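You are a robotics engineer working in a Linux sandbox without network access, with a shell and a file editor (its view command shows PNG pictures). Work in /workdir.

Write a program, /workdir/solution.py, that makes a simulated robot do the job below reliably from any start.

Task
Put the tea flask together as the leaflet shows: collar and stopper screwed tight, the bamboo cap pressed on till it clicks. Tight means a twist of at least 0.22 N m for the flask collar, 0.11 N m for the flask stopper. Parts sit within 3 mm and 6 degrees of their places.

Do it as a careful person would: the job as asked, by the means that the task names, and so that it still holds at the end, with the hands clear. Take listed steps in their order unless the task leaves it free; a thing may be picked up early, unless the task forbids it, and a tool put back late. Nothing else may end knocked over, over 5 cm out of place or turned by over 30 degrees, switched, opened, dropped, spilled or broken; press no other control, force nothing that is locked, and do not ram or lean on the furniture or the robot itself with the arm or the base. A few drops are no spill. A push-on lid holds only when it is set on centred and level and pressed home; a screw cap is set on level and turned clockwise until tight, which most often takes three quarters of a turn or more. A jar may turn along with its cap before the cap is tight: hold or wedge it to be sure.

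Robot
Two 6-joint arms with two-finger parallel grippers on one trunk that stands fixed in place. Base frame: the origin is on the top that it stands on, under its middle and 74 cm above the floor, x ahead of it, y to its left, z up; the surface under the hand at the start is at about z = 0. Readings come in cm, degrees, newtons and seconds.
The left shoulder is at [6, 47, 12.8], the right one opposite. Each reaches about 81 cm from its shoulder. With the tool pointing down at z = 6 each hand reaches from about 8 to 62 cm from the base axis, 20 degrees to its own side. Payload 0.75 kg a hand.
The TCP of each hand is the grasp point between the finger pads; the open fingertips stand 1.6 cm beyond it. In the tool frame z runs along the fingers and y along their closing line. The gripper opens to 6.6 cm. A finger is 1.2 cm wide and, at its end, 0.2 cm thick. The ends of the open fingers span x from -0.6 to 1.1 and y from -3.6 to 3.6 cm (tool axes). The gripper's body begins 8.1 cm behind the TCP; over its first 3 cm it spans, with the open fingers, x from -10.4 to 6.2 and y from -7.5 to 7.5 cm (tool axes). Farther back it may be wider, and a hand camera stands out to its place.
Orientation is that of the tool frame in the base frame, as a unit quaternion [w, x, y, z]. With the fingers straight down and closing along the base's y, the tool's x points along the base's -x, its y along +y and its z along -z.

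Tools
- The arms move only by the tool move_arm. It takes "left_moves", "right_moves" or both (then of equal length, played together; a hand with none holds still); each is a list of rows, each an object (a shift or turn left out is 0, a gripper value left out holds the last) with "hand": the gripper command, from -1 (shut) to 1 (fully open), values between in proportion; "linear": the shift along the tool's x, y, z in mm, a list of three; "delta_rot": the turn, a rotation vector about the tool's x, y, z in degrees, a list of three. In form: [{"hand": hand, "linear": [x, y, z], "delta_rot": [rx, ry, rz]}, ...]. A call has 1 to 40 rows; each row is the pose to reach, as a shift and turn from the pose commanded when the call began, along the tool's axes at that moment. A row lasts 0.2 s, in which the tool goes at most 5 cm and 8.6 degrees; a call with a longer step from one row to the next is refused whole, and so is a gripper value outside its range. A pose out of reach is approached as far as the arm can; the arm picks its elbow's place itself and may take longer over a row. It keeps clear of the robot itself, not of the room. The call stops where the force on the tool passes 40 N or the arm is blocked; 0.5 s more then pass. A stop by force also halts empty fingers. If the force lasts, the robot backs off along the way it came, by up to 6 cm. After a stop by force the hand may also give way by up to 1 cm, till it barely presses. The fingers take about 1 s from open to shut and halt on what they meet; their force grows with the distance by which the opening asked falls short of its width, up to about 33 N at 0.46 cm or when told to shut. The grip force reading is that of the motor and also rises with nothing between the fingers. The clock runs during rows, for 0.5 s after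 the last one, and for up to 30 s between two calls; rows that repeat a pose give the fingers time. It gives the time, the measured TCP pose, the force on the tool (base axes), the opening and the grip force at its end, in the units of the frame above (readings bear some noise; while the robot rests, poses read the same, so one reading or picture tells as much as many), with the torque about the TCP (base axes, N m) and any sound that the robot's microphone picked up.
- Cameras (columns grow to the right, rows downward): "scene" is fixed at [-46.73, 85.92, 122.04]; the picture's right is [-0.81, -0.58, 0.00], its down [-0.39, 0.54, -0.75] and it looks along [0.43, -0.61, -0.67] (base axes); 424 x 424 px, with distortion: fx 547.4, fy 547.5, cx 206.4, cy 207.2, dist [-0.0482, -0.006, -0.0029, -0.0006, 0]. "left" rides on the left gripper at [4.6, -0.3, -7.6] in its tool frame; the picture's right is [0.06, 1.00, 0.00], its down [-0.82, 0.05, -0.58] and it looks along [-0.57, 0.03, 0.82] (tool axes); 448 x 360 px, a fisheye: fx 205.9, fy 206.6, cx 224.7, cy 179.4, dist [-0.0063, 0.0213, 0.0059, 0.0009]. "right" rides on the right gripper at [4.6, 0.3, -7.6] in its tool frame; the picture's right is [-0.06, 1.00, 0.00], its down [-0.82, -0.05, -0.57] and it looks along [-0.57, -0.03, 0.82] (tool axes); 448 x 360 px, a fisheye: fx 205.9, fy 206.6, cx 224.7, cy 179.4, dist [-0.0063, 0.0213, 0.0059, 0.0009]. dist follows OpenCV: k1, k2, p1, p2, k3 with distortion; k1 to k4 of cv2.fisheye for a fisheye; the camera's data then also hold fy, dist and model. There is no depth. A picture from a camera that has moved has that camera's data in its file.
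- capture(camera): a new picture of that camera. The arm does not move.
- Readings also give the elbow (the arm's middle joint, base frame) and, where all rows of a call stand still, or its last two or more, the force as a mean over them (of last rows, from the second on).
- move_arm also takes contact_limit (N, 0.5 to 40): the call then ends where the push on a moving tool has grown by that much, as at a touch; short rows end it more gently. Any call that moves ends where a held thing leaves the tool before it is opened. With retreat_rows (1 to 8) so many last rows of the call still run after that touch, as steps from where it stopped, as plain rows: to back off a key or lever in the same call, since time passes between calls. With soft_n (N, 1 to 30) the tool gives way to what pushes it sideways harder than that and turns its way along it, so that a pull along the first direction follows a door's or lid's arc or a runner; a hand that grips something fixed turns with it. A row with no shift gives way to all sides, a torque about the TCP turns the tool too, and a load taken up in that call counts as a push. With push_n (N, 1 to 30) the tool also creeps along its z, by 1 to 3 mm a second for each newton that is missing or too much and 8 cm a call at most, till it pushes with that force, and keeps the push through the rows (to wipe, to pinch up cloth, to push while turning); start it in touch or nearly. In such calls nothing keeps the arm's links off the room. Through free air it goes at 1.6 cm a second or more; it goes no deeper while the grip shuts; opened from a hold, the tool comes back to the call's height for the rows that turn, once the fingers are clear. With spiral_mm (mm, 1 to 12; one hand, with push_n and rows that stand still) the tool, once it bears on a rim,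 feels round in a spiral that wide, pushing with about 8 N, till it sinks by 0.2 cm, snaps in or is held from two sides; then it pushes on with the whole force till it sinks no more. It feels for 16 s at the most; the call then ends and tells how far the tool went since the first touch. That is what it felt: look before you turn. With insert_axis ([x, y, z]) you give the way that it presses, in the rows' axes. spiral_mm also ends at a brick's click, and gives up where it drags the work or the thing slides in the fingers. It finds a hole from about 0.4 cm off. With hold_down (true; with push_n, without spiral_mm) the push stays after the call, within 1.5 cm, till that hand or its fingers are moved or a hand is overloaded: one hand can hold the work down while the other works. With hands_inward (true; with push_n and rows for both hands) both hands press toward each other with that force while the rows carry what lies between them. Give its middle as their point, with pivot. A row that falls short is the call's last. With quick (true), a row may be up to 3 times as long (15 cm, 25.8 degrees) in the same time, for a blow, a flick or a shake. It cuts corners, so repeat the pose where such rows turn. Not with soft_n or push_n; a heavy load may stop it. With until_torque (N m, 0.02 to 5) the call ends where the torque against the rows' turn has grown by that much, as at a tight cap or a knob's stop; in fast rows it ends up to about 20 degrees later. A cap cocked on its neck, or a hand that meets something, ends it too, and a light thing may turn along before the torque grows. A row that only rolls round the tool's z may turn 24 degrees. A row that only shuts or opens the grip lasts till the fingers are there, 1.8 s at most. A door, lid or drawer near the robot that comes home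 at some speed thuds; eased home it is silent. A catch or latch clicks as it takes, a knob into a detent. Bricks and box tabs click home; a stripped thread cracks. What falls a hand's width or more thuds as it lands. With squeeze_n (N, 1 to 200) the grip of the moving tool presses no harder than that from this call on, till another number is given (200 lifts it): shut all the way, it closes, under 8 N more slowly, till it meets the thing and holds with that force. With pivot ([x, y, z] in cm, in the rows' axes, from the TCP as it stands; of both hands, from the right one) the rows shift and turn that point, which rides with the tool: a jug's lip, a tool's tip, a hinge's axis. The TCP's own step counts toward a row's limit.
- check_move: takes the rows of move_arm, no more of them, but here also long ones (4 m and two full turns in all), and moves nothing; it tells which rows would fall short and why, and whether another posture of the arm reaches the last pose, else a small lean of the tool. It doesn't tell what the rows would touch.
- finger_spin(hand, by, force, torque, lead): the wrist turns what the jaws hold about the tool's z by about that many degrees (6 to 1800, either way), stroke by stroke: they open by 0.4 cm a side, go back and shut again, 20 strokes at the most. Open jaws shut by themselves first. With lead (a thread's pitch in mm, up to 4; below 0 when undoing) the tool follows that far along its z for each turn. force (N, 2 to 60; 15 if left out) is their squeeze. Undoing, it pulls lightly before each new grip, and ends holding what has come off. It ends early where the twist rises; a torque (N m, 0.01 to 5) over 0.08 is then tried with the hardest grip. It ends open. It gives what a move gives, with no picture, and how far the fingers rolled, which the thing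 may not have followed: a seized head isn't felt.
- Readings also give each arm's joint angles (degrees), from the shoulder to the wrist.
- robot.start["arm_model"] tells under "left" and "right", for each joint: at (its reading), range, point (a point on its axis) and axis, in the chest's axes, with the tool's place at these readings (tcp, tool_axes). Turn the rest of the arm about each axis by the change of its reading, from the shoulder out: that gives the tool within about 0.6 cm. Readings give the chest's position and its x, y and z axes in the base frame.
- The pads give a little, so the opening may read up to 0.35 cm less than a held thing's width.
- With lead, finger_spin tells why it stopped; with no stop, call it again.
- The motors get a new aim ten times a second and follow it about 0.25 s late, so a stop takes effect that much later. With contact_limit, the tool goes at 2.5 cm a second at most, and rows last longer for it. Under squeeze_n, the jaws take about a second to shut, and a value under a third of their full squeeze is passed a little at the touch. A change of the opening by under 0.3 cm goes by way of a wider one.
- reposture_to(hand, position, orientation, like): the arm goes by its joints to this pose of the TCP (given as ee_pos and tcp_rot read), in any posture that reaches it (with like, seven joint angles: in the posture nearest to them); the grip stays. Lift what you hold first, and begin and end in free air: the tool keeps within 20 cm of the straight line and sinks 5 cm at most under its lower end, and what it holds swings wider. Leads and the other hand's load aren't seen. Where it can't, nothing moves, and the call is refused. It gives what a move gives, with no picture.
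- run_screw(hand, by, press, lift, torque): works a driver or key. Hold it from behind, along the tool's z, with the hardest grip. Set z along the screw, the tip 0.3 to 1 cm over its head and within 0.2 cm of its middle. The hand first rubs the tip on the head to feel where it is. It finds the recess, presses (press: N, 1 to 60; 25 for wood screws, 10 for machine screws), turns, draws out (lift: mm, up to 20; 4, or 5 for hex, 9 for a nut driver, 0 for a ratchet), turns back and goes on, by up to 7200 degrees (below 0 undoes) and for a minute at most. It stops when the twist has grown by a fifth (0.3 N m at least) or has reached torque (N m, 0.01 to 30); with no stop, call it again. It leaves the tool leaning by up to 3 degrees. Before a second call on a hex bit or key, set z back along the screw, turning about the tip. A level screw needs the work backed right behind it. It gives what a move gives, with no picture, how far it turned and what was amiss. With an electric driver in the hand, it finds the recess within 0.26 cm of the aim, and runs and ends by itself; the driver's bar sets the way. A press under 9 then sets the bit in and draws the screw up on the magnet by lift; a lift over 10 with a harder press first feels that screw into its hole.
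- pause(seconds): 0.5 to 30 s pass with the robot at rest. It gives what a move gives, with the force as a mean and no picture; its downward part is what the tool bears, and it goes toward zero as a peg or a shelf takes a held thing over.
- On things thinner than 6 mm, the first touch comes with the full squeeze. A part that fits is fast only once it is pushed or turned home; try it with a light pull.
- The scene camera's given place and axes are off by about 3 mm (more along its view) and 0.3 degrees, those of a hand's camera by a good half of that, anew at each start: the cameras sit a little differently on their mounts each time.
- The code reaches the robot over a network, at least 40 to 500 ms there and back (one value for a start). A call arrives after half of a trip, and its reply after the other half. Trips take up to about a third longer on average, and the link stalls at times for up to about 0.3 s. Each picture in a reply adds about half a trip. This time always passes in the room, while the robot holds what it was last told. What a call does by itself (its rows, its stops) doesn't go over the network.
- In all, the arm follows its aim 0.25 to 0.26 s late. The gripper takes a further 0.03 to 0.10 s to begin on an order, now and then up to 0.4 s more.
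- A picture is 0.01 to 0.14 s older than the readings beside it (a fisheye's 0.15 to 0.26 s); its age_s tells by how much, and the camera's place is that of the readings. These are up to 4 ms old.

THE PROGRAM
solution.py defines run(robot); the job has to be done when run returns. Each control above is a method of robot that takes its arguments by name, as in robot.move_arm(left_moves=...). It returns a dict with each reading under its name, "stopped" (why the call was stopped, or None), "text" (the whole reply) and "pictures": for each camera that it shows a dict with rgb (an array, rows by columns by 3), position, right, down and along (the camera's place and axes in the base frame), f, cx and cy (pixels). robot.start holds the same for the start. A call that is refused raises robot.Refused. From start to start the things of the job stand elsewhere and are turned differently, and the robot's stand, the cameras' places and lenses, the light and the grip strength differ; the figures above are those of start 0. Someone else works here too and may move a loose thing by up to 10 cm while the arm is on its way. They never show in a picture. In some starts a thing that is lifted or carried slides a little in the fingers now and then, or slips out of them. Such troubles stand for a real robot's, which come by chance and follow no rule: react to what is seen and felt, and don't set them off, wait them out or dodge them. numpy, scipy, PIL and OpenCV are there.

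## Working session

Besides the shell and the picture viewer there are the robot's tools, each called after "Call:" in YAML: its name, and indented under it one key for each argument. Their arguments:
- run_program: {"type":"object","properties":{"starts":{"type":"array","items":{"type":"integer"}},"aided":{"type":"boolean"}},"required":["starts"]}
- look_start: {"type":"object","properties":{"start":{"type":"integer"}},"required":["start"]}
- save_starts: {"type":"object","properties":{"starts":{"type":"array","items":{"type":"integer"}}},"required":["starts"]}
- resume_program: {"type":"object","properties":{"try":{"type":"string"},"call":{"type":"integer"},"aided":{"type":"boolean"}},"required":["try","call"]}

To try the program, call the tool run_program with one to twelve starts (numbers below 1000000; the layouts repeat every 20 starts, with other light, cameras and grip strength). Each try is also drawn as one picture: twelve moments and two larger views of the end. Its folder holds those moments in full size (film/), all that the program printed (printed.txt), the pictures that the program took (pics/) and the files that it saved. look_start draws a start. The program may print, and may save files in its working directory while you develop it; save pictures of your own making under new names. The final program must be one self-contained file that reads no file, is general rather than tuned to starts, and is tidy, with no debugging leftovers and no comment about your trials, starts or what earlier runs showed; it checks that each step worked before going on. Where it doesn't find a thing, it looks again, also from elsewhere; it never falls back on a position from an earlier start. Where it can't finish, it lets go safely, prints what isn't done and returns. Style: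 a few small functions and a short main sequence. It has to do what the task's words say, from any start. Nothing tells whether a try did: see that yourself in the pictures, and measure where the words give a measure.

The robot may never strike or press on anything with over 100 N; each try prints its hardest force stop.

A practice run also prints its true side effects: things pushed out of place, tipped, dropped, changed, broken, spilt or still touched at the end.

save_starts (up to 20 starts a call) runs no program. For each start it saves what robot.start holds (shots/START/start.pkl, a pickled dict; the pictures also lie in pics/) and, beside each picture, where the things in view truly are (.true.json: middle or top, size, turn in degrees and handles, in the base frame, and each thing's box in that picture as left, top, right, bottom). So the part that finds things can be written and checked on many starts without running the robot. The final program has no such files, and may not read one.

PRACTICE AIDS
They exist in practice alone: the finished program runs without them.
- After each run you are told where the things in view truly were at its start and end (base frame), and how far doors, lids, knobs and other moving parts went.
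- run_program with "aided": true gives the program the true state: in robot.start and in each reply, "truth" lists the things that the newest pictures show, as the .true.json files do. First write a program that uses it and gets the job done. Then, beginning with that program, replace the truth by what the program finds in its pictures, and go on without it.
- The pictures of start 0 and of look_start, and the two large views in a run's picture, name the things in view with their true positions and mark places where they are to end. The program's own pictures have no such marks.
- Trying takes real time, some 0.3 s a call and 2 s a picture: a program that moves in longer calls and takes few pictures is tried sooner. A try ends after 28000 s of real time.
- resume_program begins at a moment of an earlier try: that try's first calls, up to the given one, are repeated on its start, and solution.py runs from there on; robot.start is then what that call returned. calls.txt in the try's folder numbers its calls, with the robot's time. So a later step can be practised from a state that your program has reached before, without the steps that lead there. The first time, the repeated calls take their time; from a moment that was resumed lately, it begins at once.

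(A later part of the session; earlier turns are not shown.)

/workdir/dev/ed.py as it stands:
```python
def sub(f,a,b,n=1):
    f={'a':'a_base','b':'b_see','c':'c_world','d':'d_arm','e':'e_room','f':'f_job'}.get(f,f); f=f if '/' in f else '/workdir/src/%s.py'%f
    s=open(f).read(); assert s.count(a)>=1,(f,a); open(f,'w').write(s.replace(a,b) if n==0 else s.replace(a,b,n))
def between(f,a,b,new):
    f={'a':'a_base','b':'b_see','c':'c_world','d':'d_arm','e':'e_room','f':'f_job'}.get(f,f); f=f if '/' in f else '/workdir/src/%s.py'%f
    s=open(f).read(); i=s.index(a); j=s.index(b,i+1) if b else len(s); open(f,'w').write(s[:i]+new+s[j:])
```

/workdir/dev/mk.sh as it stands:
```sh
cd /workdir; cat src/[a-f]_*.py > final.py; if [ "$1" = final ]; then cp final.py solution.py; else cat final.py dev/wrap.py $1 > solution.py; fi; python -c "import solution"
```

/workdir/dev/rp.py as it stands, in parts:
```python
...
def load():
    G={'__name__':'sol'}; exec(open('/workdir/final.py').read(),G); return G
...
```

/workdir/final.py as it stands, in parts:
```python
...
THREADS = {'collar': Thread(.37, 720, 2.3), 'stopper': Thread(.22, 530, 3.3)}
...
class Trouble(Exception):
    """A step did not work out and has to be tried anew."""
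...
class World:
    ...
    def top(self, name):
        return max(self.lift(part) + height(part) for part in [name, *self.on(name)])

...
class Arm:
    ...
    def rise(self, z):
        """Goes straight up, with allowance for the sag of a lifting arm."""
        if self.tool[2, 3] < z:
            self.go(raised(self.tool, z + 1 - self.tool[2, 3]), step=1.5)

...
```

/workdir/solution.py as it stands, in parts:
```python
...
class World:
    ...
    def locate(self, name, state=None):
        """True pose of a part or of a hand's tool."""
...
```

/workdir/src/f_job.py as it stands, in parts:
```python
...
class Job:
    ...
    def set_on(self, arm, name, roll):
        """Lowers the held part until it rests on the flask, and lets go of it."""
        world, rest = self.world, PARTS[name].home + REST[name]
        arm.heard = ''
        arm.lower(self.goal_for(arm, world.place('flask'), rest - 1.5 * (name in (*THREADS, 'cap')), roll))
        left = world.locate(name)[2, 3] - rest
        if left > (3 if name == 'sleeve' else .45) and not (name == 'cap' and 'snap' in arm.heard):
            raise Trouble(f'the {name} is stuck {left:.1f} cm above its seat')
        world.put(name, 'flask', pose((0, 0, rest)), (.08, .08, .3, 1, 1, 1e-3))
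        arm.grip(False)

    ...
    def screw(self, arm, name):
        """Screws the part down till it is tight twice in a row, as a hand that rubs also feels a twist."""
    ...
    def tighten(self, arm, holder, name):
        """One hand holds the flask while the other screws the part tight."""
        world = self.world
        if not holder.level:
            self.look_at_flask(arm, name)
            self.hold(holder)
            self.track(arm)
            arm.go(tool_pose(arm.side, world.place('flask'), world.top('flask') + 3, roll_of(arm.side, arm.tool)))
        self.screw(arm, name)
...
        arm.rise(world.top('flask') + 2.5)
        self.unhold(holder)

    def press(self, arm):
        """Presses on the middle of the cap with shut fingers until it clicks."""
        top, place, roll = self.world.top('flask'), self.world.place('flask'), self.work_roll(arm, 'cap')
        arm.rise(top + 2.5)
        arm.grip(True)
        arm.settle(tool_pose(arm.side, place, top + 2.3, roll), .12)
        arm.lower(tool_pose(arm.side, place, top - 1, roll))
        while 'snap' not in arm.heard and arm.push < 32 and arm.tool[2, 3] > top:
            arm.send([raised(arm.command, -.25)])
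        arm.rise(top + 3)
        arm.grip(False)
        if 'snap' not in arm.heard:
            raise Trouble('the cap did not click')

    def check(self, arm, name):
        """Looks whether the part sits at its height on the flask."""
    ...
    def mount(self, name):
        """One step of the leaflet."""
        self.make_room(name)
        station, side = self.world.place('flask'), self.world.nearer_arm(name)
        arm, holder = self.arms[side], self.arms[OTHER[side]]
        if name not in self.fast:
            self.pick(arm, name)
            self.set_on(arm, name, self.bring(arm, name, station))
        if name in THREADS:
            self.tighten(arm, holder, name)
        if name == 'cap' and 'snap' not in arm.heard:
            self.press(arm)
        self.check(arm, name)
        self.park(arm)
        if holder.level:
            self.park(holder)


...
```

Call:
run_program:
  starts: [0,1,7,8,10,11]
  aided: true

```text
start 0: the program ran to its end; ended at 620 s after 365 calls; force stops 0; side effects: none; picture: runs/029_start0/film.png
truly, at the start (base frame, cm): glass flask middle [21.0, 9.6, 6.0], turned 135.0 degrees; grip sleeve middle [17.0, -2.9, 2.8], turned 36.0 degrees; leaf basket middle [27.7, -7.0, 2.7], turned 118.0 degrees; flask collar middle [38.7, 8.4, 1.5], turned -30.0 degrees; flask stopper middle [32.6, -18.0, 1.2], turned 54.0 degrees; bamboo flask cap middle [14.5, -17.3, 1.7], turned -179.0 degrees; tea flask leaflet middle [48.2, -22.8, 13.3], turned -94.0 degrees; dark wedge middle [31.2, 26.0, 1.9], turned -100.0 degrees; press block middle [23.0, 32.0, 3.1], turned -96.0 degrees; long mould wall middle [40.0, 30.5, 3.6], turned -93.0 degrees; short mould wall middle [32.0, 35.0, 1.8], turned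 -10.0 degrees
truly, at the end (base frame, cm): glass flask middle [24.2, 1.5, 6.0], turned 132.0 degrees; grip sleeve middle [24.2, 1.4, 3.8], turned -138.0 degrees; leaf basket middle [24.2, 1.6, 9.5], turned -145.0 degrees; flask collar middle [24.2, 1.5, 12.2], turned -61.0 degrees; flask stopper middle [24.2, 1.5, 13.9], turned -62.0 degrees; bamboo flask cap middle [14.5, -17.3, 1.7], turned -179.0 degrees; press block middle [23.0, 32.0, 3.1], turned -96.0 degrees; dark wedge middle [31.2, 26.0, 1.9], turned -100.0 degrees; short mould wall middle [32.0, 35.0, 1.8], turned -10.0 degrees; long mould wall middle [40.0, 30.5, 3.6], turned -93.0 degrees; tea flask leaflet middle [48.2, -22.8, 13.3], turned -94.0 degrees; iron mould bed middle [31.0, 51.0, 1.9], turned -90.0 degrees
collar tilt 10 left 0.22 true tilt 10
  released: tilt 0 [23.9, 1.7, 12.8] [23.9, 1.7, 6.0]
  screwed collar 737
stopper tilt 10 left 0.12 true tilt 11
  released: tilt 0 [24.3, 1.5, 14.4] [24.3, 1.5, 6.0]
  screwed stopper 560
real 580

start 1: the program ran to its end; ended at 527 s after 358 calls; force stops 0; side effects: none; picture: runs/029_start1/film.png
truly, at the start (base frame, cm): glass flask middle [19.3, -14.1, 6.0], turned -177.0 degrees; grip sleeve middle [24.1, -4.1, 2.8], turned 118.0 degrees; leaf basket middle [31.7, -27.6, 2.7], turned 70.0 degrees; flask collar middle [13.1, 16.9, 1.5], turned -177.0 degrees; flask stopper middle [15.5, -6.0, 1.2], turned 22.0 degrees; bamboo flask cap middle [33.3, 13.0, 1.7], turned 157.0 degrees; long mould wall middle [40.0, 50.5, 3.6], turned -93.0 degrees; dark wedge middle [31.2, 46.0, 1.9], turned -100.0 degrees; short mould wall middle [32.0, 55.0, 1.8], turned -10.0 degrees; press block middle [23.0, 52.0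, 3.1], turned -96.0 degrees; brick mould leaflet middle [59.4, 71.0, 13.3], turned -90.0 degrees; iron mould bed middle [31.0, 71.0, 1.9], turned -90.0 degrees; steel lock bar middle [42.5, 73.0, 0.5], turned -2.0 degrees
truly, at the end (base frame, cm): glass flask middle [19.4, 2.9, 6.0], turned -170.0 degrees; grip sleeve middle [19.4, 2.8, 3.8], turned -154.0 degrees; leaf basket middle [19.3, 2.8, 9.5], turned 108.0 degrees; flask collar middle [19.4, 2.9, 12.2], turned 176.0 degrees; flask stopper middle [19.4, 2.9, 13.9], turned -114.0 degrees; bamboo flask cap middle [33.3, 13.0, 1.7], turned 157.0 degrees; press block middle [23.0, 52.0, 3.1], turned -96.0 degrees; short mould wall middle [32.0, 55.0, 1.8], turned -10.0 degrees; long mould wall middle [40.0, 50.5, 3.6], turned -93.0 degrees
collar tilt 14 left 0.03 true tilt 11
  released: tilt 0 [19.4, 2.9, 12.9] [19.4, 3.0, 6.0]
  screwed collar 740
stopper tilt 14 left 0.14 true tilt 15
  released: tilt 0 [19.4, 2.9, 14.4] [19.4, 2.9, 6.0]
  screwed stopper 552
real 517

start 7: the program ran to its end; ended at 652 s after 352 calls; force stops 0; side effects: none; picture: runs/029_start7/film.png
truly, at the start (base frame, cm): glass flask middle [19.1, -29.6, 6.0], turned 26.0 degrees; grip sleeve middle [23.3, 19.8, 2.8], turned -64.0 degrees; leaf basket middle [33.0, -18.4, 2.7], turned 16.0 degrees; flask collar middle [37.7, 26.2, 1.5], turned -121.0 degrees; flask stopper middle [32.2, -8.9, 1.2], turned 18.0 degrees; bamboo flask cap middle [30.6, 8.9, 1.7], turned -143.0 degrees; long mould wall middle [40.0, 50.5, 3.6], turned -93.0 degrees; dark wedge middle [31.1, 46.0, 1.9], turned -100.0 degrees; short mould wall middle [32.0, 55.0, 1.8], turned -10.0 degrees; press block middle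 [23.0, 52.0, 3.1], turned -96.0 degrees; brick mould leaflet middle [59.3, 71.0, 13.3], turned -90.0 degrees; iron mould bed middle [31.0, 71.0, 1.9], turned -90.0 degrees; steel lock bar middle [42.5, 73.0, 0.5], turned -2.0 degrees
truly, at the end (base frame, cm): glass flask middle [17.9, -3.3, 6.0], turned 55.0 degrees; grip sleeve middle [17.8, -3.3, 3.8], turned -85.0 degrees; leaf basket middle [17.8, -3.4, 9.5], turned 38.0 degrees; flask collar middle [17.9, -3.3, 12.2], turned -168.0 degrees; flask stopper middle [17.9, -3.3, 13.9], turned -138.0 degrees; bamboo flask cap middle [30.6, 8.9, 1.7], turned -143.0 degrees; press block middle [23.0, 52.0, 3.1], turned -96.0 degrees; long mould wall middle [40.0, 50.5, 3.6], turned -93.0 degrees
collar tilt 6 left 0.03 true tilt 6
  released: tilt 0 [18.0, -3.2, 12.8] [18.0, -3.2, 6.0]
  screwed collar 740
stopper tilt 6 left -0.04 true tilt 7
  released: tilt 0 [17.8, -3.3, 14.3] [17.8, -3.3, 6.0]
  screwed stopper 543
real 631

start 8: the program ran to its end; ended at 528 s after 366 calls; force stops 0; side effects: none; picture: runs/029_start8/film.png
truly, at the start (base frame, cm): glass flask middle [22.1, -7.1, 6.0], turned -67.0 degrees; grip sleeve middle [24.5, 24.6, 2.8], turned 29.0 degrees; leaf basket middle [25.5, 9.7, 2.7], turned 160.0 degrees; flask collar middle [39.0, 4.7, 1.5], turned 80.0 degrees; flask stopper middle [27.6, -20.1, 1.2], turned -104.0 degrees; bamboo flask cap middle [36.5, -8.1, 1.7], turned -61.0 degrees; tea flask leaflet middle [55.1, 10.5, 13.3], turned -88.0 degrees
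truly, at the end (base frame, cm): glass flask middle [18.2, -2.9, 6.0], turned -62.0 degrees; grip sleeve middle [18.2, -2.9, 3.8], turned 5.0 degrees; leaf basket middle [18.2, -2.9, 9.5], turned 147.0 degrees; flask collar middle [18.2, -2.9, 12.2], turned -58.0 degrees; flask stopper middle [18.2, -2.9, 13.9], turned 98.0 degrees; bamboo flask cap middle [36.5, -8.1, 1.7], turned -61.0 degrees; dark wedge middle [31.1, 51.0, 1.9], turned -100.0 degrees; press block middle [23.0, 57.0, 3.1], turned -96.0 degrees
collar tilt 6 left 0.10 true tilt 6
  released: tilt 0 [18.2, -2.8, 12.8] [18.2, -2.8, 6.0]
  screwed collar 737
stopper tilt 6 left 0.01 true tilt 6
  released: tilt 0 [18.2, -2.9, 14.4] [18.2, -2.9, 6.0]
  screwed stopper 550
real 499

start 10: the program ran to its end; ended at 566 s after 394 calls; force stops 0; side effects: none; picture: runs/029_start10/film.png
truly, at the start (base frame, cm): glass flask middle [29.3, 0.5, 6.0], turned 32.0 degrees; grip sleeve middle [17.1, 8.2, 2.8], turned 139.0 degrees; leaf basket middle [20.3, -16.7, 2.7], turned -45.0 degrees; flask collar middle [16.3, -2.7, 1.5], turned -100.0 degrees; flask stopper middle [38.3, -11.1, 1.2], turned -83.0 degrees; bamboo flask cap middle [29.2, -14.4, 1.7], turned -27.0 degrees; tea flask leaflet middle [53.9, -5.9, 13.3], turned -91.0 degrees
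truly, at the end (base frame, cm): glass flask middle [27.4, -0.1, 6.0], turned 27.0 degrees; grip sleeve middle [27.3, -0.1, 3.8], turned 144.0 degrees; leaf basket middle [27.4, -0.1, 9.5], turned -56.0 degrees; flask collar middle [27.4, -0.1, 12.2], turned -121.0 degrees; flask stopper middle [27.4, -0.1, 13.9], turned 118.0 degrees; bamboo flask cap middle [29.2, -14.4, 1.7], turned -27.0 degrees; dark wedge middle [31.2, 46.0, 1.9], turned -100.0 degrees; press block middle [23.0, 52.0, 3.1], turned -96.0 degrees; short mould wall middle [32.0, 55.0, 1.8], turned -10.0 degrees; long mould wall middle [40.0, 50.5, 3.6], turned -93.0 degrees
Mounting the basket: the basket was moved
collar tilt 14 left 0.30 true tilt 15
  released: tilt 0 [27.1, -0.1, 12.8] [27.1, 0.0, 6.0]
  screwed collar 740
stopper tilt 14 left 0.13 true tilt 14
  released: tilt 0 [27.3, -0.1, 14.4] [27.3, -0.1, 6.0]
  screwed stopper 547
real 530

start 11: the program ran to its end; ended at 513 s after 363 calls; force stops 0; side effects: none; picture: runs/029_start11/film.png
truly, at the start (base frame, cm): glass flask middle [20.4, -4.3, 6.0], turned 59.0 degrees; grip sleeve middle [23.9, 20.6, 2.8], turned -117.0 degrees; leaf basket middle [39.6, -17.7, 2.7], turned 109.0 degrees; flask collar middle [20.9, 9.9, 1.5], turned -141.0 degrees; flask stopper middle [24.1, -16.7, 1.2], turned -6.0 degrees; bamboo flask cap middle [30.2, 9.7, 1.7], turned -90.0 degrees; dark wedge middle [31.2, 46.0, 1.9], turned -100.0 degrees; long mould wall middle [40.0, 50.5, 3.6], turned -93.0 degrees; press block middle [23.0, 52.0, 3.1], turned -96.0 degrees; short mould wall middle [32.0, 55.0, 1.8], turned -10.0 degrees; iron mould bed middle [31.0, 71.0, 1.9], turned -90.0 degrees; steel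 lock bar middle [42.5, 73.0, 0.5], turned -2.0 degrees; brick mould leaflet middle [59.4, 71.0, 13.3], turned -90.0 degrees
truly, at the end (base frame, cm): glass flask middle [18.7, -3.2, 6.0], turned 62.0 degrees; grip sleeve middle [18.7, -3.2, 3.8], turned -133.0 degrees; leaf basket middle [18.7, -3.2, 9.5], turned 159.0 degrees; flask collar middle [18.7, -3.2, 12.2], turned -114.0 degrees; flask stopper middle [18.7, -3.2, 13.9], turned -167.0 degrees; bamboo flask cap middle [30.2, 9.7, 1.7], turned -90.0 degrees; dark wedge middle [31.2, 46.0, 1.9], turned -100.0 degrees; press block middle [23.0, 52.0, 3.1], turned -96.0 degrees; short mould wall middle [32.0, 55.0, 1.8], turned -10.0 degrees; long mould wall middle [40.0, 50.5, 3.6], turned -93.0 degrees
collar tilt 10 left 0.23 true tilt 10
  released: tilt 0 [18.6, -3.1, 12.8] [18.6, -3.1, 6.0]
  screwed collar 740
stopper tilt 10 left 0.03 true tilt 10
  released: tilt 0 [18.7, -3.2, 14.4] [18.7, -3.2, 6.0]
  screwed stopper 543
real 468
```

```bash
cd /workdir/dev && python - <<'EOF'
from ed import *
sub('f',"""        self.screw(arm, name)
        arm.rise(world.top('flask') + 2.5)
""","""        self.screw(arm, name)
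        if self.turned[name] < THREADS[name].turn / 2:
            raise Trouble(f'the {name} jams before it is screwed down')
        arm.rise(world.top('flask') + 2.5)
""")
EOF
grep -n -A12 "def tighten" ../src/f_job.py
cat > lit.py <<'EOF'
import sys,glob,pickle,numpy as np,cv2
rows=[]
for b in sys.argv[1:]:
  for d in sorted(glob.glob(f'../runs/{b}_start*')):
    try: log,_=pickle.load(open(d+'/log.pkl','rb'))
    except Exception as e: continue
    for side in('left','right'):
        v=[]
        for c in log:
            if c['name']=='capture' and c['k']['camera']==side and 'pictures' in c['r']:
                rgb=c['r']['pictures'][side]['rgb'].astype(np.float32)[3:290,60:388]
                r,g,bl=np.moveaxis(np.log(rgb+12),-1,0); light,warm,lush=(r+g+bl)/3,r-bl,g-(r+bl)/2
                m=(light>4.3)&(abs(lush)<.1); n=m.sum(); m&=warm<=np.percentile(warm[m],50)
                v.append((n/m.size,np.median(light[m]),np.median(warm[m]),np.median(lush[m])))
        if v:
            v=np.array(v); rows.append((d.split('/')[-1],side,v[:,0].min(),v[:,1].min(),np.median(v[:,1]),np.median(v[:,2]),np.median(v[:,3])))
A=np.array([r[2:] for r in rows]); print(len(rows),'cols: min share, min light, med light, warm, lush')
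for q in(0,5,50,95,100): print(q,np.percentile(A,q,axis=0).round(3))
for r in sorted(rows,key=lambda r:r[2])[:4]: print(r[:2],np.round(r[2:],2))
EOF
python lit.py 019 020 024 026 028
```

```text
336:    def tighten(self, arm, holder, name):
337-        """One hand holds the flask while the other screws the part tight."""
338-        world = self.world
339-        if not holder.level:
340-            self.look_at_flask(arm, name)
341-            self.hold(holder)
342-            self.track(arm)
343-            arm.go(tool_pose(arm.side, world.place('flask'), world.top('flask') + 3, roll_of(arm.side, arm.tool)))
344-        self.screw(arm, name)
345-        if self.turned[name] < THREADS[name].turn / 2:
346-            raise Trouble(f'the {name} jams before it is screwed down')
347-        arm.rise(world.top('flask') + 2.5)
348-        self.unhold(holder)
112 cols: min share, min light, med light, warm, lush
0 [ 0.402  4.843  4.948 -0.422 -0.037]
5 [ 0.477  4.898  5.038 -0.384 -0.015]
50 [ 0.553  5.05   5.183 -0.297  0.006]
95 [ 0.633  5.213  5.374 -0.214  0.023]
100 [ 0.679  5.383  5.46  -0.105  0.044]
('020_start105', 'left') [ 0.4   4.9   5.01 -0.22  0.02]
('028_start227', 'right') [ 0.45  4.96  5.04 -0.29 -0.  ]
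('020_start108', 'right') [ 0.46  4.94  5.1  -0.11  0.  ]
('028_start224', 'left') [ 0.46  4.86  5.03 -0.37 -0.01]
```

```bash
cd /workdir/dev && python - <<'EOF'
from ed import *
sub('f',"""        left = world.locate(name)[2, 3] - rest
        if left > (3 if name == 'sleeve' else .45) and not (name == 'cap' and 'snap' in arm.heard):
            raise""","""        left = world.locate(name)[2, 3] - rest
        if name == 'cap' and 'snap' in arm.heard:
            self.fast.add(name)
        elif left > (3 if name == 'sleeve' else .45):
            raise""")
sub('f',"""            raise Trouble('the cap did not click')
""","""            raise Trouble('the cap did not click')
        self.fast.add('cap')
""")
sub('f',"if name == 'cap' and 'snap' not in arm.heard:\n            self.press","if name == 'cap' and name not in self.fast:\n            self.press")
EOF
cd /workdir && sed -i -e :a -e '/^\n*$/{$d;N;ba' -e '}' src/e_room.py && sh dev/mk.sh final && diff src_bak2/f_job.py src/f_job.py; grep -n -B4 -A3 -- "--- the job" solution.py; grep -nE "open\(|pickle|truth|import|print\(|start [0-9]|TODO|debug" solution.py; awk 'length>120' solution.py | wc -l; python -m pyflakes solution.py 2>&1 | head; wc -l solution.py
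```

```text
289c289,291
<         if left > (3 if name == 'sleeve' else .45) and not (name == 'cap' and 'snap' in arm.heard):
---
>         if name == 'cap' and 'snap' in arm.heard:
>             self.fast.add(name)
>         elif left > (3 if name == 'sleeve' else .45):
344a347,348
>         if self.turned[name] < THREADS[name].turn / 2:
>             raise Trouble(f'the {name} jams before it is screwed down')
360a365
>         self.fast.add('cap')
381c386
<         if name == 'cap' and 'snap' not in arm.heard:
---
>         if name == 'cap' and name not in self.fast:
698-                    return ends
699-        return [ends[0], ends[2]]
700-
701-
702:# ---------------------------------------------------------------- the job
703-
704-NEARBY = lattice((-1.05, 1.05, .15), (-1.05, 1.05, .15), (0, 0, 1))  # shifts of a thing on the table
705-AROUND = lattice((-2.4, 2.4, .15), (-2.4, 2.4, .15), (-1.5, 1.5, .15))  # of the flask, seen from the side
7:from collections import namedtuple
8:from operator import itemgetter
10:import cv2
11:import numpy as np
12:from numpy.linalg import inv, norm
13:from scipy import ndimage
14:from scipy.spatial.transform import Rotation
1103:            print(f'Mounting the {name}: {trouble}')
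1111:            print('Not done:', ', '.join(STEPS[index:]))
1117:            print(f'Letting go: {trouble}')
0
python3.13: No module named pyflakes
1117 solution.py
```

Call:
run_program:
  starts: [312,313,314,315,316,317,318,319,320,321,322,323]

```text
start 312: the program ran to its end; ended at 690 s after 407 calls; force stops 0; side effects: none; picture: runs/030_start312/film.png
truly, at the start (base frame, cm): glass flask middle [30.8, -14.8, 6.0], turned -168.0 degrees; grip sleeve middle [24.3, 4.0, 2.8], turned 117.0 degrees; leaf basket middle [35.4, -28.4, 2.7], turned -174.0 degrees; flask collar middle [30.2, 15.0, 1.5], turned -117.0 degrees; flask stopper middle [38.8, -0.4, 1.2], turned -149.0 degrees; bamboo flask cap middle [18.6, -8.5, 1.7], turned 73.0 degrees; long mould wall middle [40.0, 50.5, 3.6], turned -93.0 degrees; dark wedge middle [31.1, 46.0, 1.9], turned -100.0 degrees; short mould wall middle [32.0, 55.0, 1.8], turned -10.0 degrees; press block middle [23.0, 52.0, 3.1], turned -96.0 degrees; brick mould leaflet middle [59.3, 71.0, 13.3], turned -90.0 degrees; iron mould bed middle [31.0, 71.0, 1.9], turned -90.0 degrees; steel lock bar middle [42.5, 73.0, 0.5], turned -2.0 degrees; tea flask leaflet middle [55.8, -7.5, 13.3], turned -81.0 degrees
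truly, at the end (base frame, cm): glass flask middle [16.2, 1.5, 6.0], turned -137.0 degrees; grip sleeve middle [16.2, 1.6, 3.8], turned -12.0 degrees; leaf basket middle [16.2, 1.5, 9.5], turned -130.0 degrees; flask collar middle [16.2, 1.5, 12.2], turned -160.0 degrees; bamboo flask cap middle [16.2, 1.6, 14.2], turned -1.0 degrees; dark wedge middle [31.1, 46.0, 1.9], turned -100.0 degrees; short mould wall middle [32.0, 55.0, 1.8], turned -10.0 degrees; long mould wall middle [40.0, 50.5, 3.6], turned -93.0 degrees

start 313: the program ran to its end; ended at 783 s after 424 calls; force stops 0; side effects: none; picture: runs/030_start313/film.png
truly, at the start (base frame, cm): glass flask middle [17.3, 15.8, 6.0], turned 47.0 degrees; grip sleeve middle [18.9, -7.8, 2.8], turned -17.0 degrees; leaf basket middle [22.0, 1.9, 2.7], turned -163.0 degrees; flask collar middle [29.7, 2.5, 1.5], turned -83.0 degrees; flask stopper middle [32.3, -17.4, 1.2], turned 65.0 degrees; bamboo flask cap middle [28.1, 12.2, 1.7], turned 107.0 degrees; tea flask leaflet middle [51.8, -5.1, 13.3], turned -89.0 degrees; dark wedge middle [26.2, 51.0, 1.9], turned -100.0 degrees
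truly, at the end (base frame, cm): glass flask middle [16.8, 2.4, 6.0], turned 37.0 degrees; grip sleeve middle [16.7, 2.3, 3.8], turned 60.0 degrees; flask collar middle [16.8, 2.4, 12.2], turned -60.0 degrees; bamboo flask cap middle [16.8, 2.4, 14.2], turned 93.0 degrees; dark wedge middle [26.2, 51.0, 1.9], turned -100.0 degrees; press block middle [18.0, 57.0, 3.1], turned -96.0 degrees; long mould wall middle [35.0, 55.5, 3.6], turned -93.0 degrees; short mould wall middle [27.0, 60.0, 1.8], turned -10.0 degrees

start 314: the program ran to its end; ended at 567 s after 409 calls; force stops 0; side effects: none; picture: runs/030_start314/film.png
truly, at the start (base frame, cm): glass flask middle [17.0, -6.0, 6.0], turned 112.0 degrees; grip sleeve middle [28.9, 7.4, 2.8], turned 154.0 degrees; leaf basket middle [35.6, -3.5, 2.7], turned -88.0 degrees; flask collar middle [24.7, 30.9, 1.5], turned 108.0 degrees; flask stopper middle [30.6, -21.1, 1.2], turned 35.0 degrees; bamboo flask cap middle [14.2, 7.4, 1.7], turned 166.0 degrees; tea flask leaflet middle [54.8, 1.5, 13.3], turned -84.0 degrees
truly, at the end (base frame, cm): glass flask middle [22.2, -1.3, 6.0], turned 106.0 degrees; grip sleeve middle [22.2, -1.3, 3.8], turned 162.0 degrees; flask collar middle [22.2, -1.3, 12.2], turned 52.0 degrees; bamboo flask cap middle [22.2, -1.3, 14.3], turned 172.0 degrees; dark wedge middle [31.2, 51.0, 1.9], turned -100.0 degrees; press block middle [23.0, 57.0, 3.1], turned -96.0 degrees

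start 315: the program ran to its end; ended at 625 s after 422 calls; force stops 0; side effects: none; picture: runs/030_start315/film.png
truly, at the start (base frame, cm): glass flask middle [26.4, 2.1, 6.0], turned 98.0 degrees; grip sleeve middle [15.2, -10.0, 2.8], turned -58.0 degrees; leaf basket middle [24.0, -8.9, 2.7], turned 80.0 degrees; flask collar middle [21.2, 31.6, 1.5], turned -87.0 degrees; flask stopper middle [18.8, 14.0, 1.2], turned 100.0 degrees; bamboo flask cap middle [13.8, 2.1, 1.7], turned -22.0 degrees; tea flask leaflet middle [51.1, 0.4, 13.3], turned -87.0 degrees; dark wedge middle [26.2, 51.0, 1.9], turned -100.0 degrees; long mould wall middle [35.0, 55.5, 3.6], turned -93.0 degrees; press block middle [18.0, 57.0, 3.1], turned -96.0 degrees; short mould wall middle [27.0, 60.0, 1.8], turned -10.0 degrees
truly, at the end (base frame, cm): glass flask middle [26.0, 0.4, 6.0], turned 96.0 degrees; grip sleeve middle [26.0, 0.4, 3.8], turned -52.0 degrees; leaf basket middle [26.0, 0.4, 9.5], turned 82.0 degrees; flask collar middle [26.0, 0.4, 12.2], turned -117.0 degrees; bamboo flask cap middle [26.0, 0.4, 14.2], turned 39.0 degrees; dark wedge middle [26.2, 51.0, 1.9], turned -100.0 degrees; press block middle [18.0, 57.0, 3.1], turned -96.0 degrees; long mould wall middle [35.0, 55.5, 3.6], turned -93.0 degrees; short mould wall middle [27.0, 60.0, 1.8], turned -10.0 degrees
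Mounting the basket: the basket was moved

start 316: the program ran to its end; ended at 629 s after 428 calls; force stops 0; side effects: none; picture: runs/030_start316/film.png
truly, at the start (base frame, cm): glass flask middle [35.7, 3.4, 6.0], turned -175.0 degrees; grip sleeve middle [26.5, -11.9, 2.8], turned 128.0 degrees; leaf basket middle [36.9, -4.4, 2.7], turned 67.0 degrees; flask collar middle [17.0, 15.7, 1.5], turned -167.0 degrees; flask stopper middle [14.5, -7.3, 1.2], turned -168.0 degrees; bamboo flask cap middle [32.6, -24.9, 1.7], turned 27.0 degrees; tea flask leaflet middle [57.9, -8.0, 13.3], turned -91.0 degrees; dark wedge middle [31.2, 36.0, 1.9], turned -100.0 degrees; long mould wall middle [40.0, 40.5, 3.6], turned -93.0 degrees; press block middle [23.0, 42.0, 3.1], turned -96.0 degrees; short mould wall middle [32.0, 45.0, 1.8], turned -10.0 degrees
truly, at the end (base frame, cm): glass flask middle [26.3, 0.3, 6.0], turned 175.0 degrees; grip sleeve middle [26.3, 0.2, 3.8], turned 136.0 degrees; leaf basket middle [26.3, 0.2, 9.5], turned 94.0 degrees; flask collar middle [26.3, 0.3, 12.2], turned -173.0 degrees; flask stopper middle [26.3, 0.3, 13.9], turned 6.0 degrees; bamboo flask cap middle [26.3, 0.3, 14.2], turned 59.0 degrees; press block middle [23.0, 42.0, 3.1], turned -96.0 degrees; dark wedge middle [31.2, 36.0, 1.9], turned -100.0 degrees; short mould wall middle [32.0, 45.0, 1.8], turned -10.0 degrees; long mould wall middle [40.0, 40.5, 3.6], turned -93.0 degrees
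Mounting the cap: the cap is not where it was

start 317: the program ran to its end; ended at 650 s after 414 calls; force stops 0; side effects: none; picture: runs/030_start317/film.png
truly, at the start (base frame, cm): glass flask middle [37.3, -12.5, 6.0], turned -122.0 degrees; grip sleeve middle [23.0, 1.2, 2.8], turned -143.0 degrees; leaf basket middle [38.9, 0.4, 2.7], turned 162.0 degrees; flask collar middle [30.8, 16.0, 1.5], turned 134.0 degrees; flask stopper middle [25.7, -13.2, 1.2], turned -179.0 degrees; bamboo flask cap middle [20.2, -19.6, 1.7], turned 97.0 degrees; tea flask leaflet middle [57.1, 2.3, 13.3], turned -91.0 degrees; dark wedge middle [31.2, 46.0, 1.9], turned -100.0 degrees
truly, at the end (base frame, cm): glass flask middle [18.4, -1.8, 6.0], turned -96.0 degrees; grip sleeve middle [18.4, -1.8, 3.8], turned 45.0 degrees; leaf basket middle [18.3, -1.8, 9.5], turned 122.0 degrees; flask collar middle [18.4, -1.8, 12.2], turned 98.0 degrees; bamboo flask cap middle [18.4, -1.8, 14.2], turned 110.0 degrees; press block middle [23.0, 52.0, 3.1], turned -96.0 degrees; long mould wall middle [40.0, 50.5, 3.6], turned -93.0 degrees

start 318: the program ran to its end; ended at 604 s after 404 calls; force stops 0; side effects: none; picture: runs/030_start318/film.png
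truly, at the start (base frame, cm): glass flask middle [30.6, -10.5, 6.0], turned -88.0 degrees; grip sleeve middle [12.3, 16.8, 2.8], turned 176.0 degrees; leaf basket middle [23.6, 10.4, 2.7], turned 47.0 degrees; flask collar middle [21.0, -3.4, 1.5], turned 82.0 degrees; flask stopper middle [16.2, -15.2, 1.2], turned -126.0 degrees; bamboo flask cap middle [21.6, 29.5, 1.7], turned 93.0 degrees; tea flask leaflet middle [50.8, -4.8, 13.3], turned -79.0 degrees; dark wedge middle [26.2, 41.0, 1.9], turned -100.0 degrees; long mould wall middle [35.0, 45.5, 3.6], turned -93.0 degrees
truly, at the end (base frame, cm): glass flask middle [29.1, 0.2, 6.0], turned -80.0 degrees; grip sleeve middle [29.1, 0.3, 3.8], turned 176.0 degrees; flask collar middle [29.1, 0.2, 12.2], turned -134.0 degrees; bamboo flask cap middle [29.1, 0.2, 14.2], turned 80.0 degrees; dark wedge middle [26.2, 41.0, 1.9], turned -100.0 degrees; press block middle [18.0, 47.0, 3.1], turned -96.0 degrees; short mould wall middle [27.0, 50.0, 1.8], turned -10.0 degrees; long mould wall middle [35.0, 45.5, 3.6], turned -93.0 degrees

start 319: the program ran to its end; ended at 586 s after 404 calls; force stops 0; side effects: none; picture: runs/030_start319/film.png
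truly, at the start (base frame, cm): glass flask middle [36.2, -0.6, 6.0], turned 79.0 degrees; grip sleeve middle [34.4, 16.1, 2.8], turned -72.0 degrees; leaf basket middle [10.9, 11.5, 2.7], turned 167.0 degrees; flask collar middle [33.8, 27.2, 1.5], turned -125.0 degrees; flask stopper middle [13.0, -21.1, 1.2], turned -116.0 degrees; bamboo flask cap middle [25.5, -11.9, 1.7], turned 167.0 degrees; tea flask leaflet middle [54.7, -1.7, 13.3], turned -87.0 degrees
truly, at the end (base frame, cm): glass flask middle [25.5, -0.2, 6.0], turned 89.0 degrees; grip sleeve middle [25.5, -0.2, 3.8], turned -97.0 degrees; leaf basket middle [25.5, -0.2, 9.5], turned 176.0 degrees; flask collar middle [25.5, -0.2, 12.2], turned 172.0 degrees; bamboo flask cap middle [25.5, -0.2, 14.2], turned 172.0 degrees; press block middle [23.0, 52.0, 3.1], turned -96.0 degrees; long mould wall middle [40.0, 50.5, 3.6], turned -93.0 degrees

start 320: the program ran to its end; ended at 1093 s after 624 calls; force stops 0; side effects: none; picture: runs/030_start320/film.png
truly, at the start (base frame, cm): glass flask middle [21.0, 9.6, 6.0], turned 135.0 degrees; grip sleeve middle [17.0, -2.8, 2.8], turned 36.0 degrees; leaf basket middle [27.7, -7.0, 2.7], turned 118.0 degrees; flask collar middle [38.7, 8.4, 1.5], turned -30.0 degrees; flask stopper middle [32.6, -18.0, 1.2], turned 54.0 degrees; bamboo flask cap middle [14.5, -17.3, 1.7], turned -179.0 degrees; tea flask leaflet middle [48.2, -22.8, 13.3], turned -94.0 degrees; dark wedge middle [31.1, 26.0, 1.9], turned -100.0 degrees; long mould wall middle [40.0, 30.5, 3.6], turned -93.0 degrees; press block middle [23.0, 32.0, 3.1], turned -96.0 degrees; short mould wall middle [32.0, 35.0, 1.8], turned -10.0 degrees
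truly, at the end (base frame, cm): glass flask middle [25.7, 1.5, 6.0], turned 136.0 degrees; grip sleeve middle [25.8, 1.6, 3.8], turned 136.0 degrees; leaf basket middle [25.7, 1.5, 9.5], turned -143.0 degrees; flask collar middle [25.7, 1.5, 12.2], turned -11.0 degrees; bamboo flask cap middle [25.7, 1.5, 14.2], turned 173.0 degrees; press block middle [23.0, 32.0, 3.1], turned -96.0 degrees; dark wedge middle [31.1, 26.0, 1.9], turned -100.0 degrees; short mould wall middle [32.0, 35.0, 1.8], turned -10.0 degrees; long mould wall middle [40.0, 30.5, 3.6], turned -93.0 degrees; tea flask leaflet middle [48.2, -22.8, 13.3], turned -94.0 degrees; iron mould bed middle [31.0, 51.0, 1.9], turned -90.0 degrees
Mounting the collar: the collar is stuck 0.5 cm above its seat
Mounting the collar: the collar was moved
Mounting the collar: the collar is stuck 0.6 cm above its seat
Mounting the collar: the collar is stuck 0.5 cm above its seat

start 321: the program ran to its end; ended at 562 s after 383 calls; force stops 0; side effects: none; picture: runs/030_start321/film.png
truly, at the start (base frame, cm): glass flask middle [19.3, -14.1, 6.0], turned -177.0 degrees; grip sleeve middle [24.1, -4.1, 2.8], turned 118.0 degrees; leaf basket middle [31.7, -27.6, 2.7], turned 70.0 degrees; flask collar middle [13.1, 16.9, 1.5], turned -177.0 degrees; flask stopper middle [15.5, -6.0, 1.2], turned 22.0 degrees; bamboo flask cap middle [33.3, 13.1, 1.7], turned 157.0 degrees; long mould wall middle [40.0, 50.5, 3.6], turned -93.0 degrees; dark wedge middle [31.1, 46.0, 1.9], turned -100.0 degrees; short mould wall middle [32.0, 55.0, 1.8], turned -10.0 degrees; press block middle [23.0, 52.0, 3.1], turned -96.0 degrees; brick mould leaflet middle [59.3, 71.0, 13.3], turned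 -90.0 degrees; iron mould bed middle [31.0, 71.0, 1.9], turned -90.0 degrees; steel lock bar middle [42.5, 73.0, 0.5], turned -2.0 degrees
truly, at the end (base frame, cm): glass flask middle [19.5, 3.4, 6.0], turned -168.0 degrees; grip sleeve middle [19.5, 3.3, 3.8], turned -153.0 degrees; flask collar middle [19.5, 3.4, 12.2], turned -179.0 degrees; bamboo flask cap middle [19.5, 3.4, 14.3], turned 136.0 degrees; dark wedge middle [31.1, 46.0, 1.9], turned -100.0 degrees; press block middle [23.0, 52.0, 3.1], turned -96.0 degrees; short mould wall middle [32.0, 55.0, 1.8], turned -10.0 degrees; long mould wall middle [40.0, 50.5, 3.6], turned -93.0 degrees

start 322: the program ran to its end; ended at 1416 s after 978 calls; force stops 0; side effects: none; picture: runs/030_start322/film.png
truly, at the start (base frame, cm): glass flask middle [23.8, 8.4, 6.0], turned 57.0 degrees; grip sleeve middle [7.0, 15.4, 2.8], turned 31.0 degrees; leaf basket middle [35.6, -3.9, 2.7], turned -149.0 degrees; flask collar middle [40.0, 22.9, 1.5], turned -157.0 degrees; flask stopper middle [23.1, -17.1, 1.2], turned -137.0 degrees; bamboo flask cap middle [26.2, -4.1, 1.7], turned 166.0 degrees; tea flask leaflet middle [56.0, -6.2, 13.3], turned -94.0 degrees; dark wedge middle [31.2, 46.0, 1.9], turned -100.0 degrees; long mould wall middle [40.0, 50.5, 3.6], turned -93.0 degrees; press block middle [23.0, 52.0, 3.1], turned -96.0 degrees
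truly, at the end (base frame, cm): glass flask middle [18.8, 3.8, 6.0], turned 47.0 degrees; grip sleeve middle [18.9, 3.9, 3.8], turned 91.0 degrees; leaf basket middle [18.8, 3.8, 9.5], turned -134.0 degrees; flask collar middle [18.8, 3.8, 12.2], turned 154.0 degrees; flask stopper middle [18.6, 3.9, 14.8], turned 62.0 degrees; bamboo flask cap middle [26.2, -4.1, 1.7], turned 166.0 degrees; press block middle [23.0, 52.0, 3.1], turned -96.0 degrees; dark wedge middle [31.2, 46.0, 1.9], turned -100.0 degrees; short mould wall middle [32.0, 55.0, 1.8], turned -10.0 degrees; long mould wall middle [40.0, 50.5, 3.6], turned -93.0 degrees
Mounting the stopper: the fingers do not find the stopper on the flask
Mounting the stopper: the fingers do not find the stopper on the flask
Mounting the stopper: the fingers do not find the stopper on the flask
Mounting the stopper: the fingers do not find the stopper on the flask
Mounting the stopper: the fingers do not find the stopper on the flask
Mounting the stopper: the fingers do not find the stopper on the flask
Mounting the stopper: the fingers do not find the stopper on the flask
Not done: stopper, cap

start 323: the program ran to its end; ended at 645 s after 404 calls; force stops 0; side effects: none; picture: runs/030_start323/film.png
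truly, at the start (base frame, cm): glass flask middle [28.4, -5.4, 6.0], turned 42.0 degrees; grip sleeve middle [36.8, 26.7, 2.8], turned -46.0 degrees; leaf basket middle [29.2, -26.5, 2.7], turned -71.0 degrees; flask collar middle [20.6, 11.2, 1.5], turned -91.0 degrees; flask stopper middle [38.0, -3.6, 1.2], turned 161.0 degrees; bamboo flask cap middle [24.0, 20.7, 1.7], turned -14.0 degrees; tea flask leaflet middle [52.1, -6.8, 13.3], turned -89.0 degrees
truly, at the end (base frame, cm): glass flask middle [26.3, -0.2, 6.0], turned 46.0 degrees; grip sleeve middle [26.2, -0.2, 3.8], turned -80.0 degrees; flask collar middle [26.3, -0.2, 12.2], turned -99.0 degrees; bamboo flask cap middle [26.3, -0.2, 14.2], turned -26.0 degrees; dark wedge middle [31.2, 46.0, 1.9], turned -100.0 degrees; press block middle [23.0, 52.0, 3.1], turned -96.0 degrees; short mould wall middle [32.0, 55.0, 1.8], turned -10.0 degrees; long mould wall middle [40.0, 50.5, 3.6], turned -93.0 degrees
```

View /workdir/runs/030_start322/film.png

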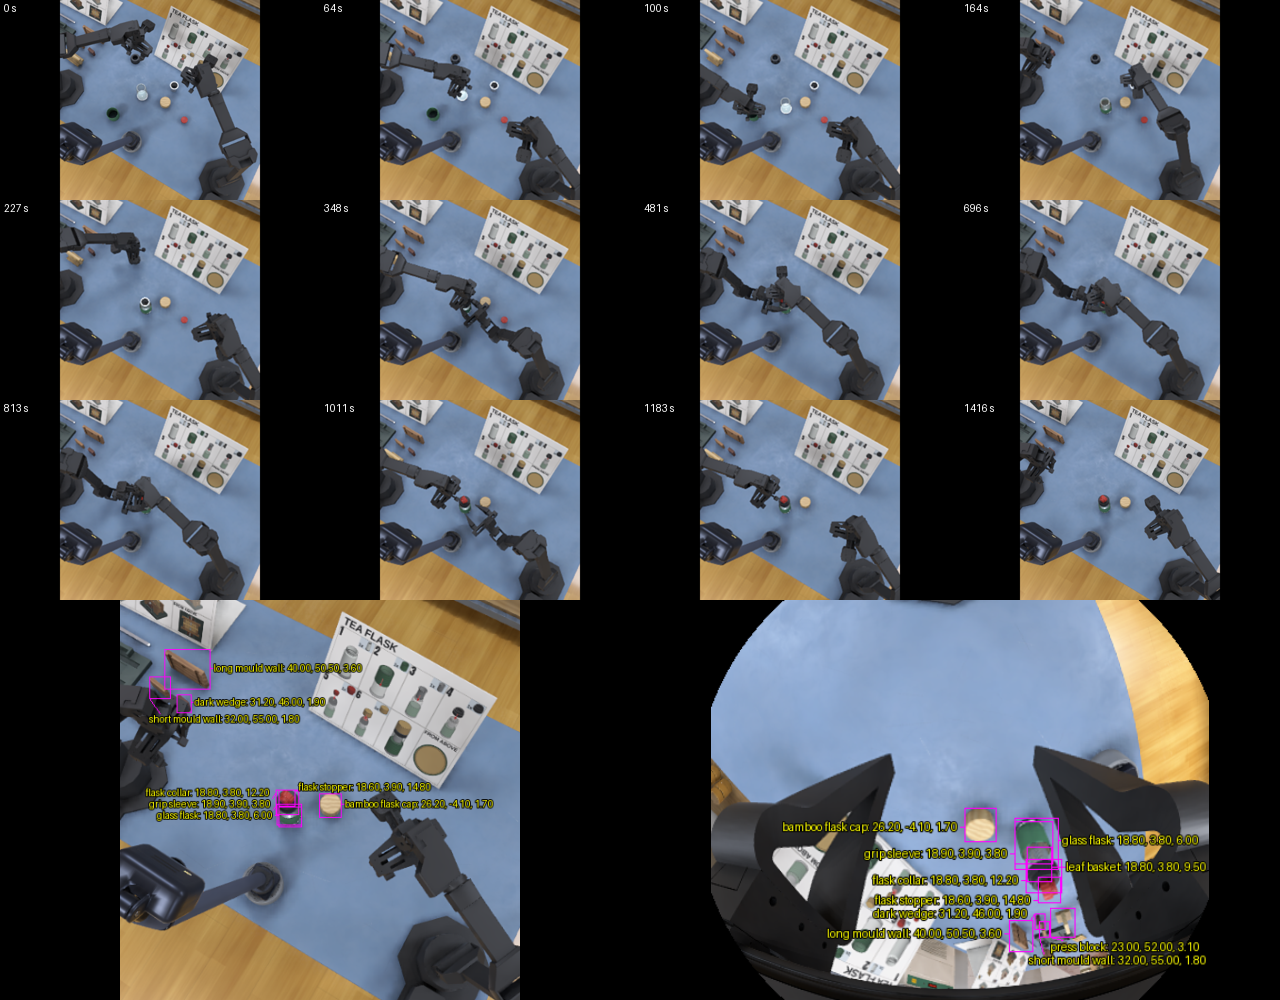

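```bash
cd /workdir/runs/030_start322 && ls . && ls pics | wc -l && ls pics | grep png | tr '\n' ' ' | cut -c1-1800; echo; sed -n '1,3p;280,380p' calls.txt | cut -c1-170
```

```text
calls.txt
film
film.png
pics
printed.txt
solution.py
192
000_left.png 000_right.png 000_scene.png 006_left.png 008_left.png 011_left.png 016_right.png 018_right.png 021_right.png 025_left.png 031_left.png 056_left.png 064_left.png 077_left.png 085_left.png 1000_left.png 1003_right.png 1005_right.png 1007_right.png 1010_left.png 1014_right.png 1017_right.png 1023_left.png 103_left.png 108_right.png 114_right.png 126_right.png 132_right.png 145_right.png 150_left.png 158_left.png 169_left.png 174_right.png 177_right.png 183_left.png 188_left.png 278_left.png 284_right.png 289_right.png 298_right.png 302_left.png 305_left.png 311_right.png 317_right.png 764_left.png 766_left.png 768_left.png 771_right.png 773_right.png 775_right.png 779_left.png 783_right.png 786_right.png 791_left.png 810_left.png 812_left.png 814_left.png 817_right.png 819_right.png 821_right.png 824_left.png 828_right.png 832_right.png 837_left.png 856_left.png 858_left.png 860_left.png 864_right.png 866_right.png 868_right.png 871_left.png 875_right.png 878_right.png 883_left.png 903_left.png 905_left.png 907_left.png 910_right.png 912_right.png 914_right.png 918_left.png 922_right.png 925_right.png 930_left.png 950_left.png 952_left.png 955_left.png 958_right.png 960_right.png 962_right.png 965_left.png 969_right.png 972_right.png 977_left.png 996_left.png 998_left.png 

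1 1.6 s move_arm
2 3.1 s move_arm
3 4.9 s move_arm
280 431.1 s move_arm
281 432.1 s move_arm
282 433.2 s move_arm
283 434.2 s move_arm
284 435.6 s move_arm
285 436.4 s move_arm
286 438.9 s move_arm
287 440.1 s move_arm
288 441.0 s move_arm
289 441.8 s move_arm
290 442.7 s move_arm
291 443.5 s move_arm
292 444.6 s move_arm
293 445.4 s move_arm
294 446.4 s move_arm
295 447.5 s move_arm
296 448.3 s move_arm
297 449.3 s move_arm
298 450.1 s move_arm
299 451.0 s move_arm
300 451.8 s move_arm
301 452.7 s move_arm
302 453.5 s move_arm
303 454.3 s move_arm
304 455.2 s move_arm
305 456.1 s move_arm
306 457.4 s move_arm
307 461.3 s move_arm
308 463.5 s move_arm
309 465.6 s move_arm
310 467.1 s move_arm
311 467.9 s move_arm
312 468.7 s move_arm
313 469.7 s move_arm
314 470.6 s move_arm
315 471.4 s move_arm
316 472.3 s move_arm
317 473.3 s move_arm
318 474.1 s move_arm
319 475.0 s move_arm
320 475.8 s move_arm
321 476.7 s move_arm
322 477.5 s move_arm
323 478.4 s move_arm
324 479.2 s move_arm
325 480.1 s move_arm
326 480.9 s move_arm
327 481.8 s move_arm
328 482.6 s move_arm
329 483.6 s move_arm
330 484.5 s move_arm
331 485.4 s move_arm
332 486.2 s move_arm
333 487.1 s move_arm
334 487.9 s move_arm
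335 488.8 s move_arm
336 489.6 s move_arm
337 490.4 s move_arm
338 491.5 s move_arm
339 492.4 s move_arm
340 493.2 s move_arm
341 494.0 s move_arm
342 494.9 s move_arm
343 496.1 s move_arm
344 499.9 s move_arm
345 502.2 s move_arm
346 503.9 s move_arm
347 504.8 s move_arm
348 505.6 s move_arm
349 506.6 s move_arm
350 507.4 s move_arm
351 508.3 s move_arm
352 509.2 s move_arm
353 510.0 s move_arm
354 510.9 s move_arm
355 511.7 s move_arm
356 512.5 s move_arm
357 513.4 s move_arm
358 514.2 s move_arm
359 515.1 s move_arm
360 515.9 s move_arm
361 516.8 s move_arm
362 517.6 s move_arm
363 518.5 s move_arm
364 519.3 s move_arm
365 520.2 s move_arm
366 521.0 s move_arm
367 521.8 s move_arm
368 522.7 s move_arm
369 523.7 s move_arm
370 524.5 s move_arm
371 525.4 s move_arm
372 526.2 s move_arm
373 527.0 s move_arm
374 527.9 s move_arm
375 528.7 s move_arm
376 529.6 s move_arm
377 530.4 s move_arm
378 531.3 s move_arm
379 532.1 s move_arm
380 533.0 s move_arm
```

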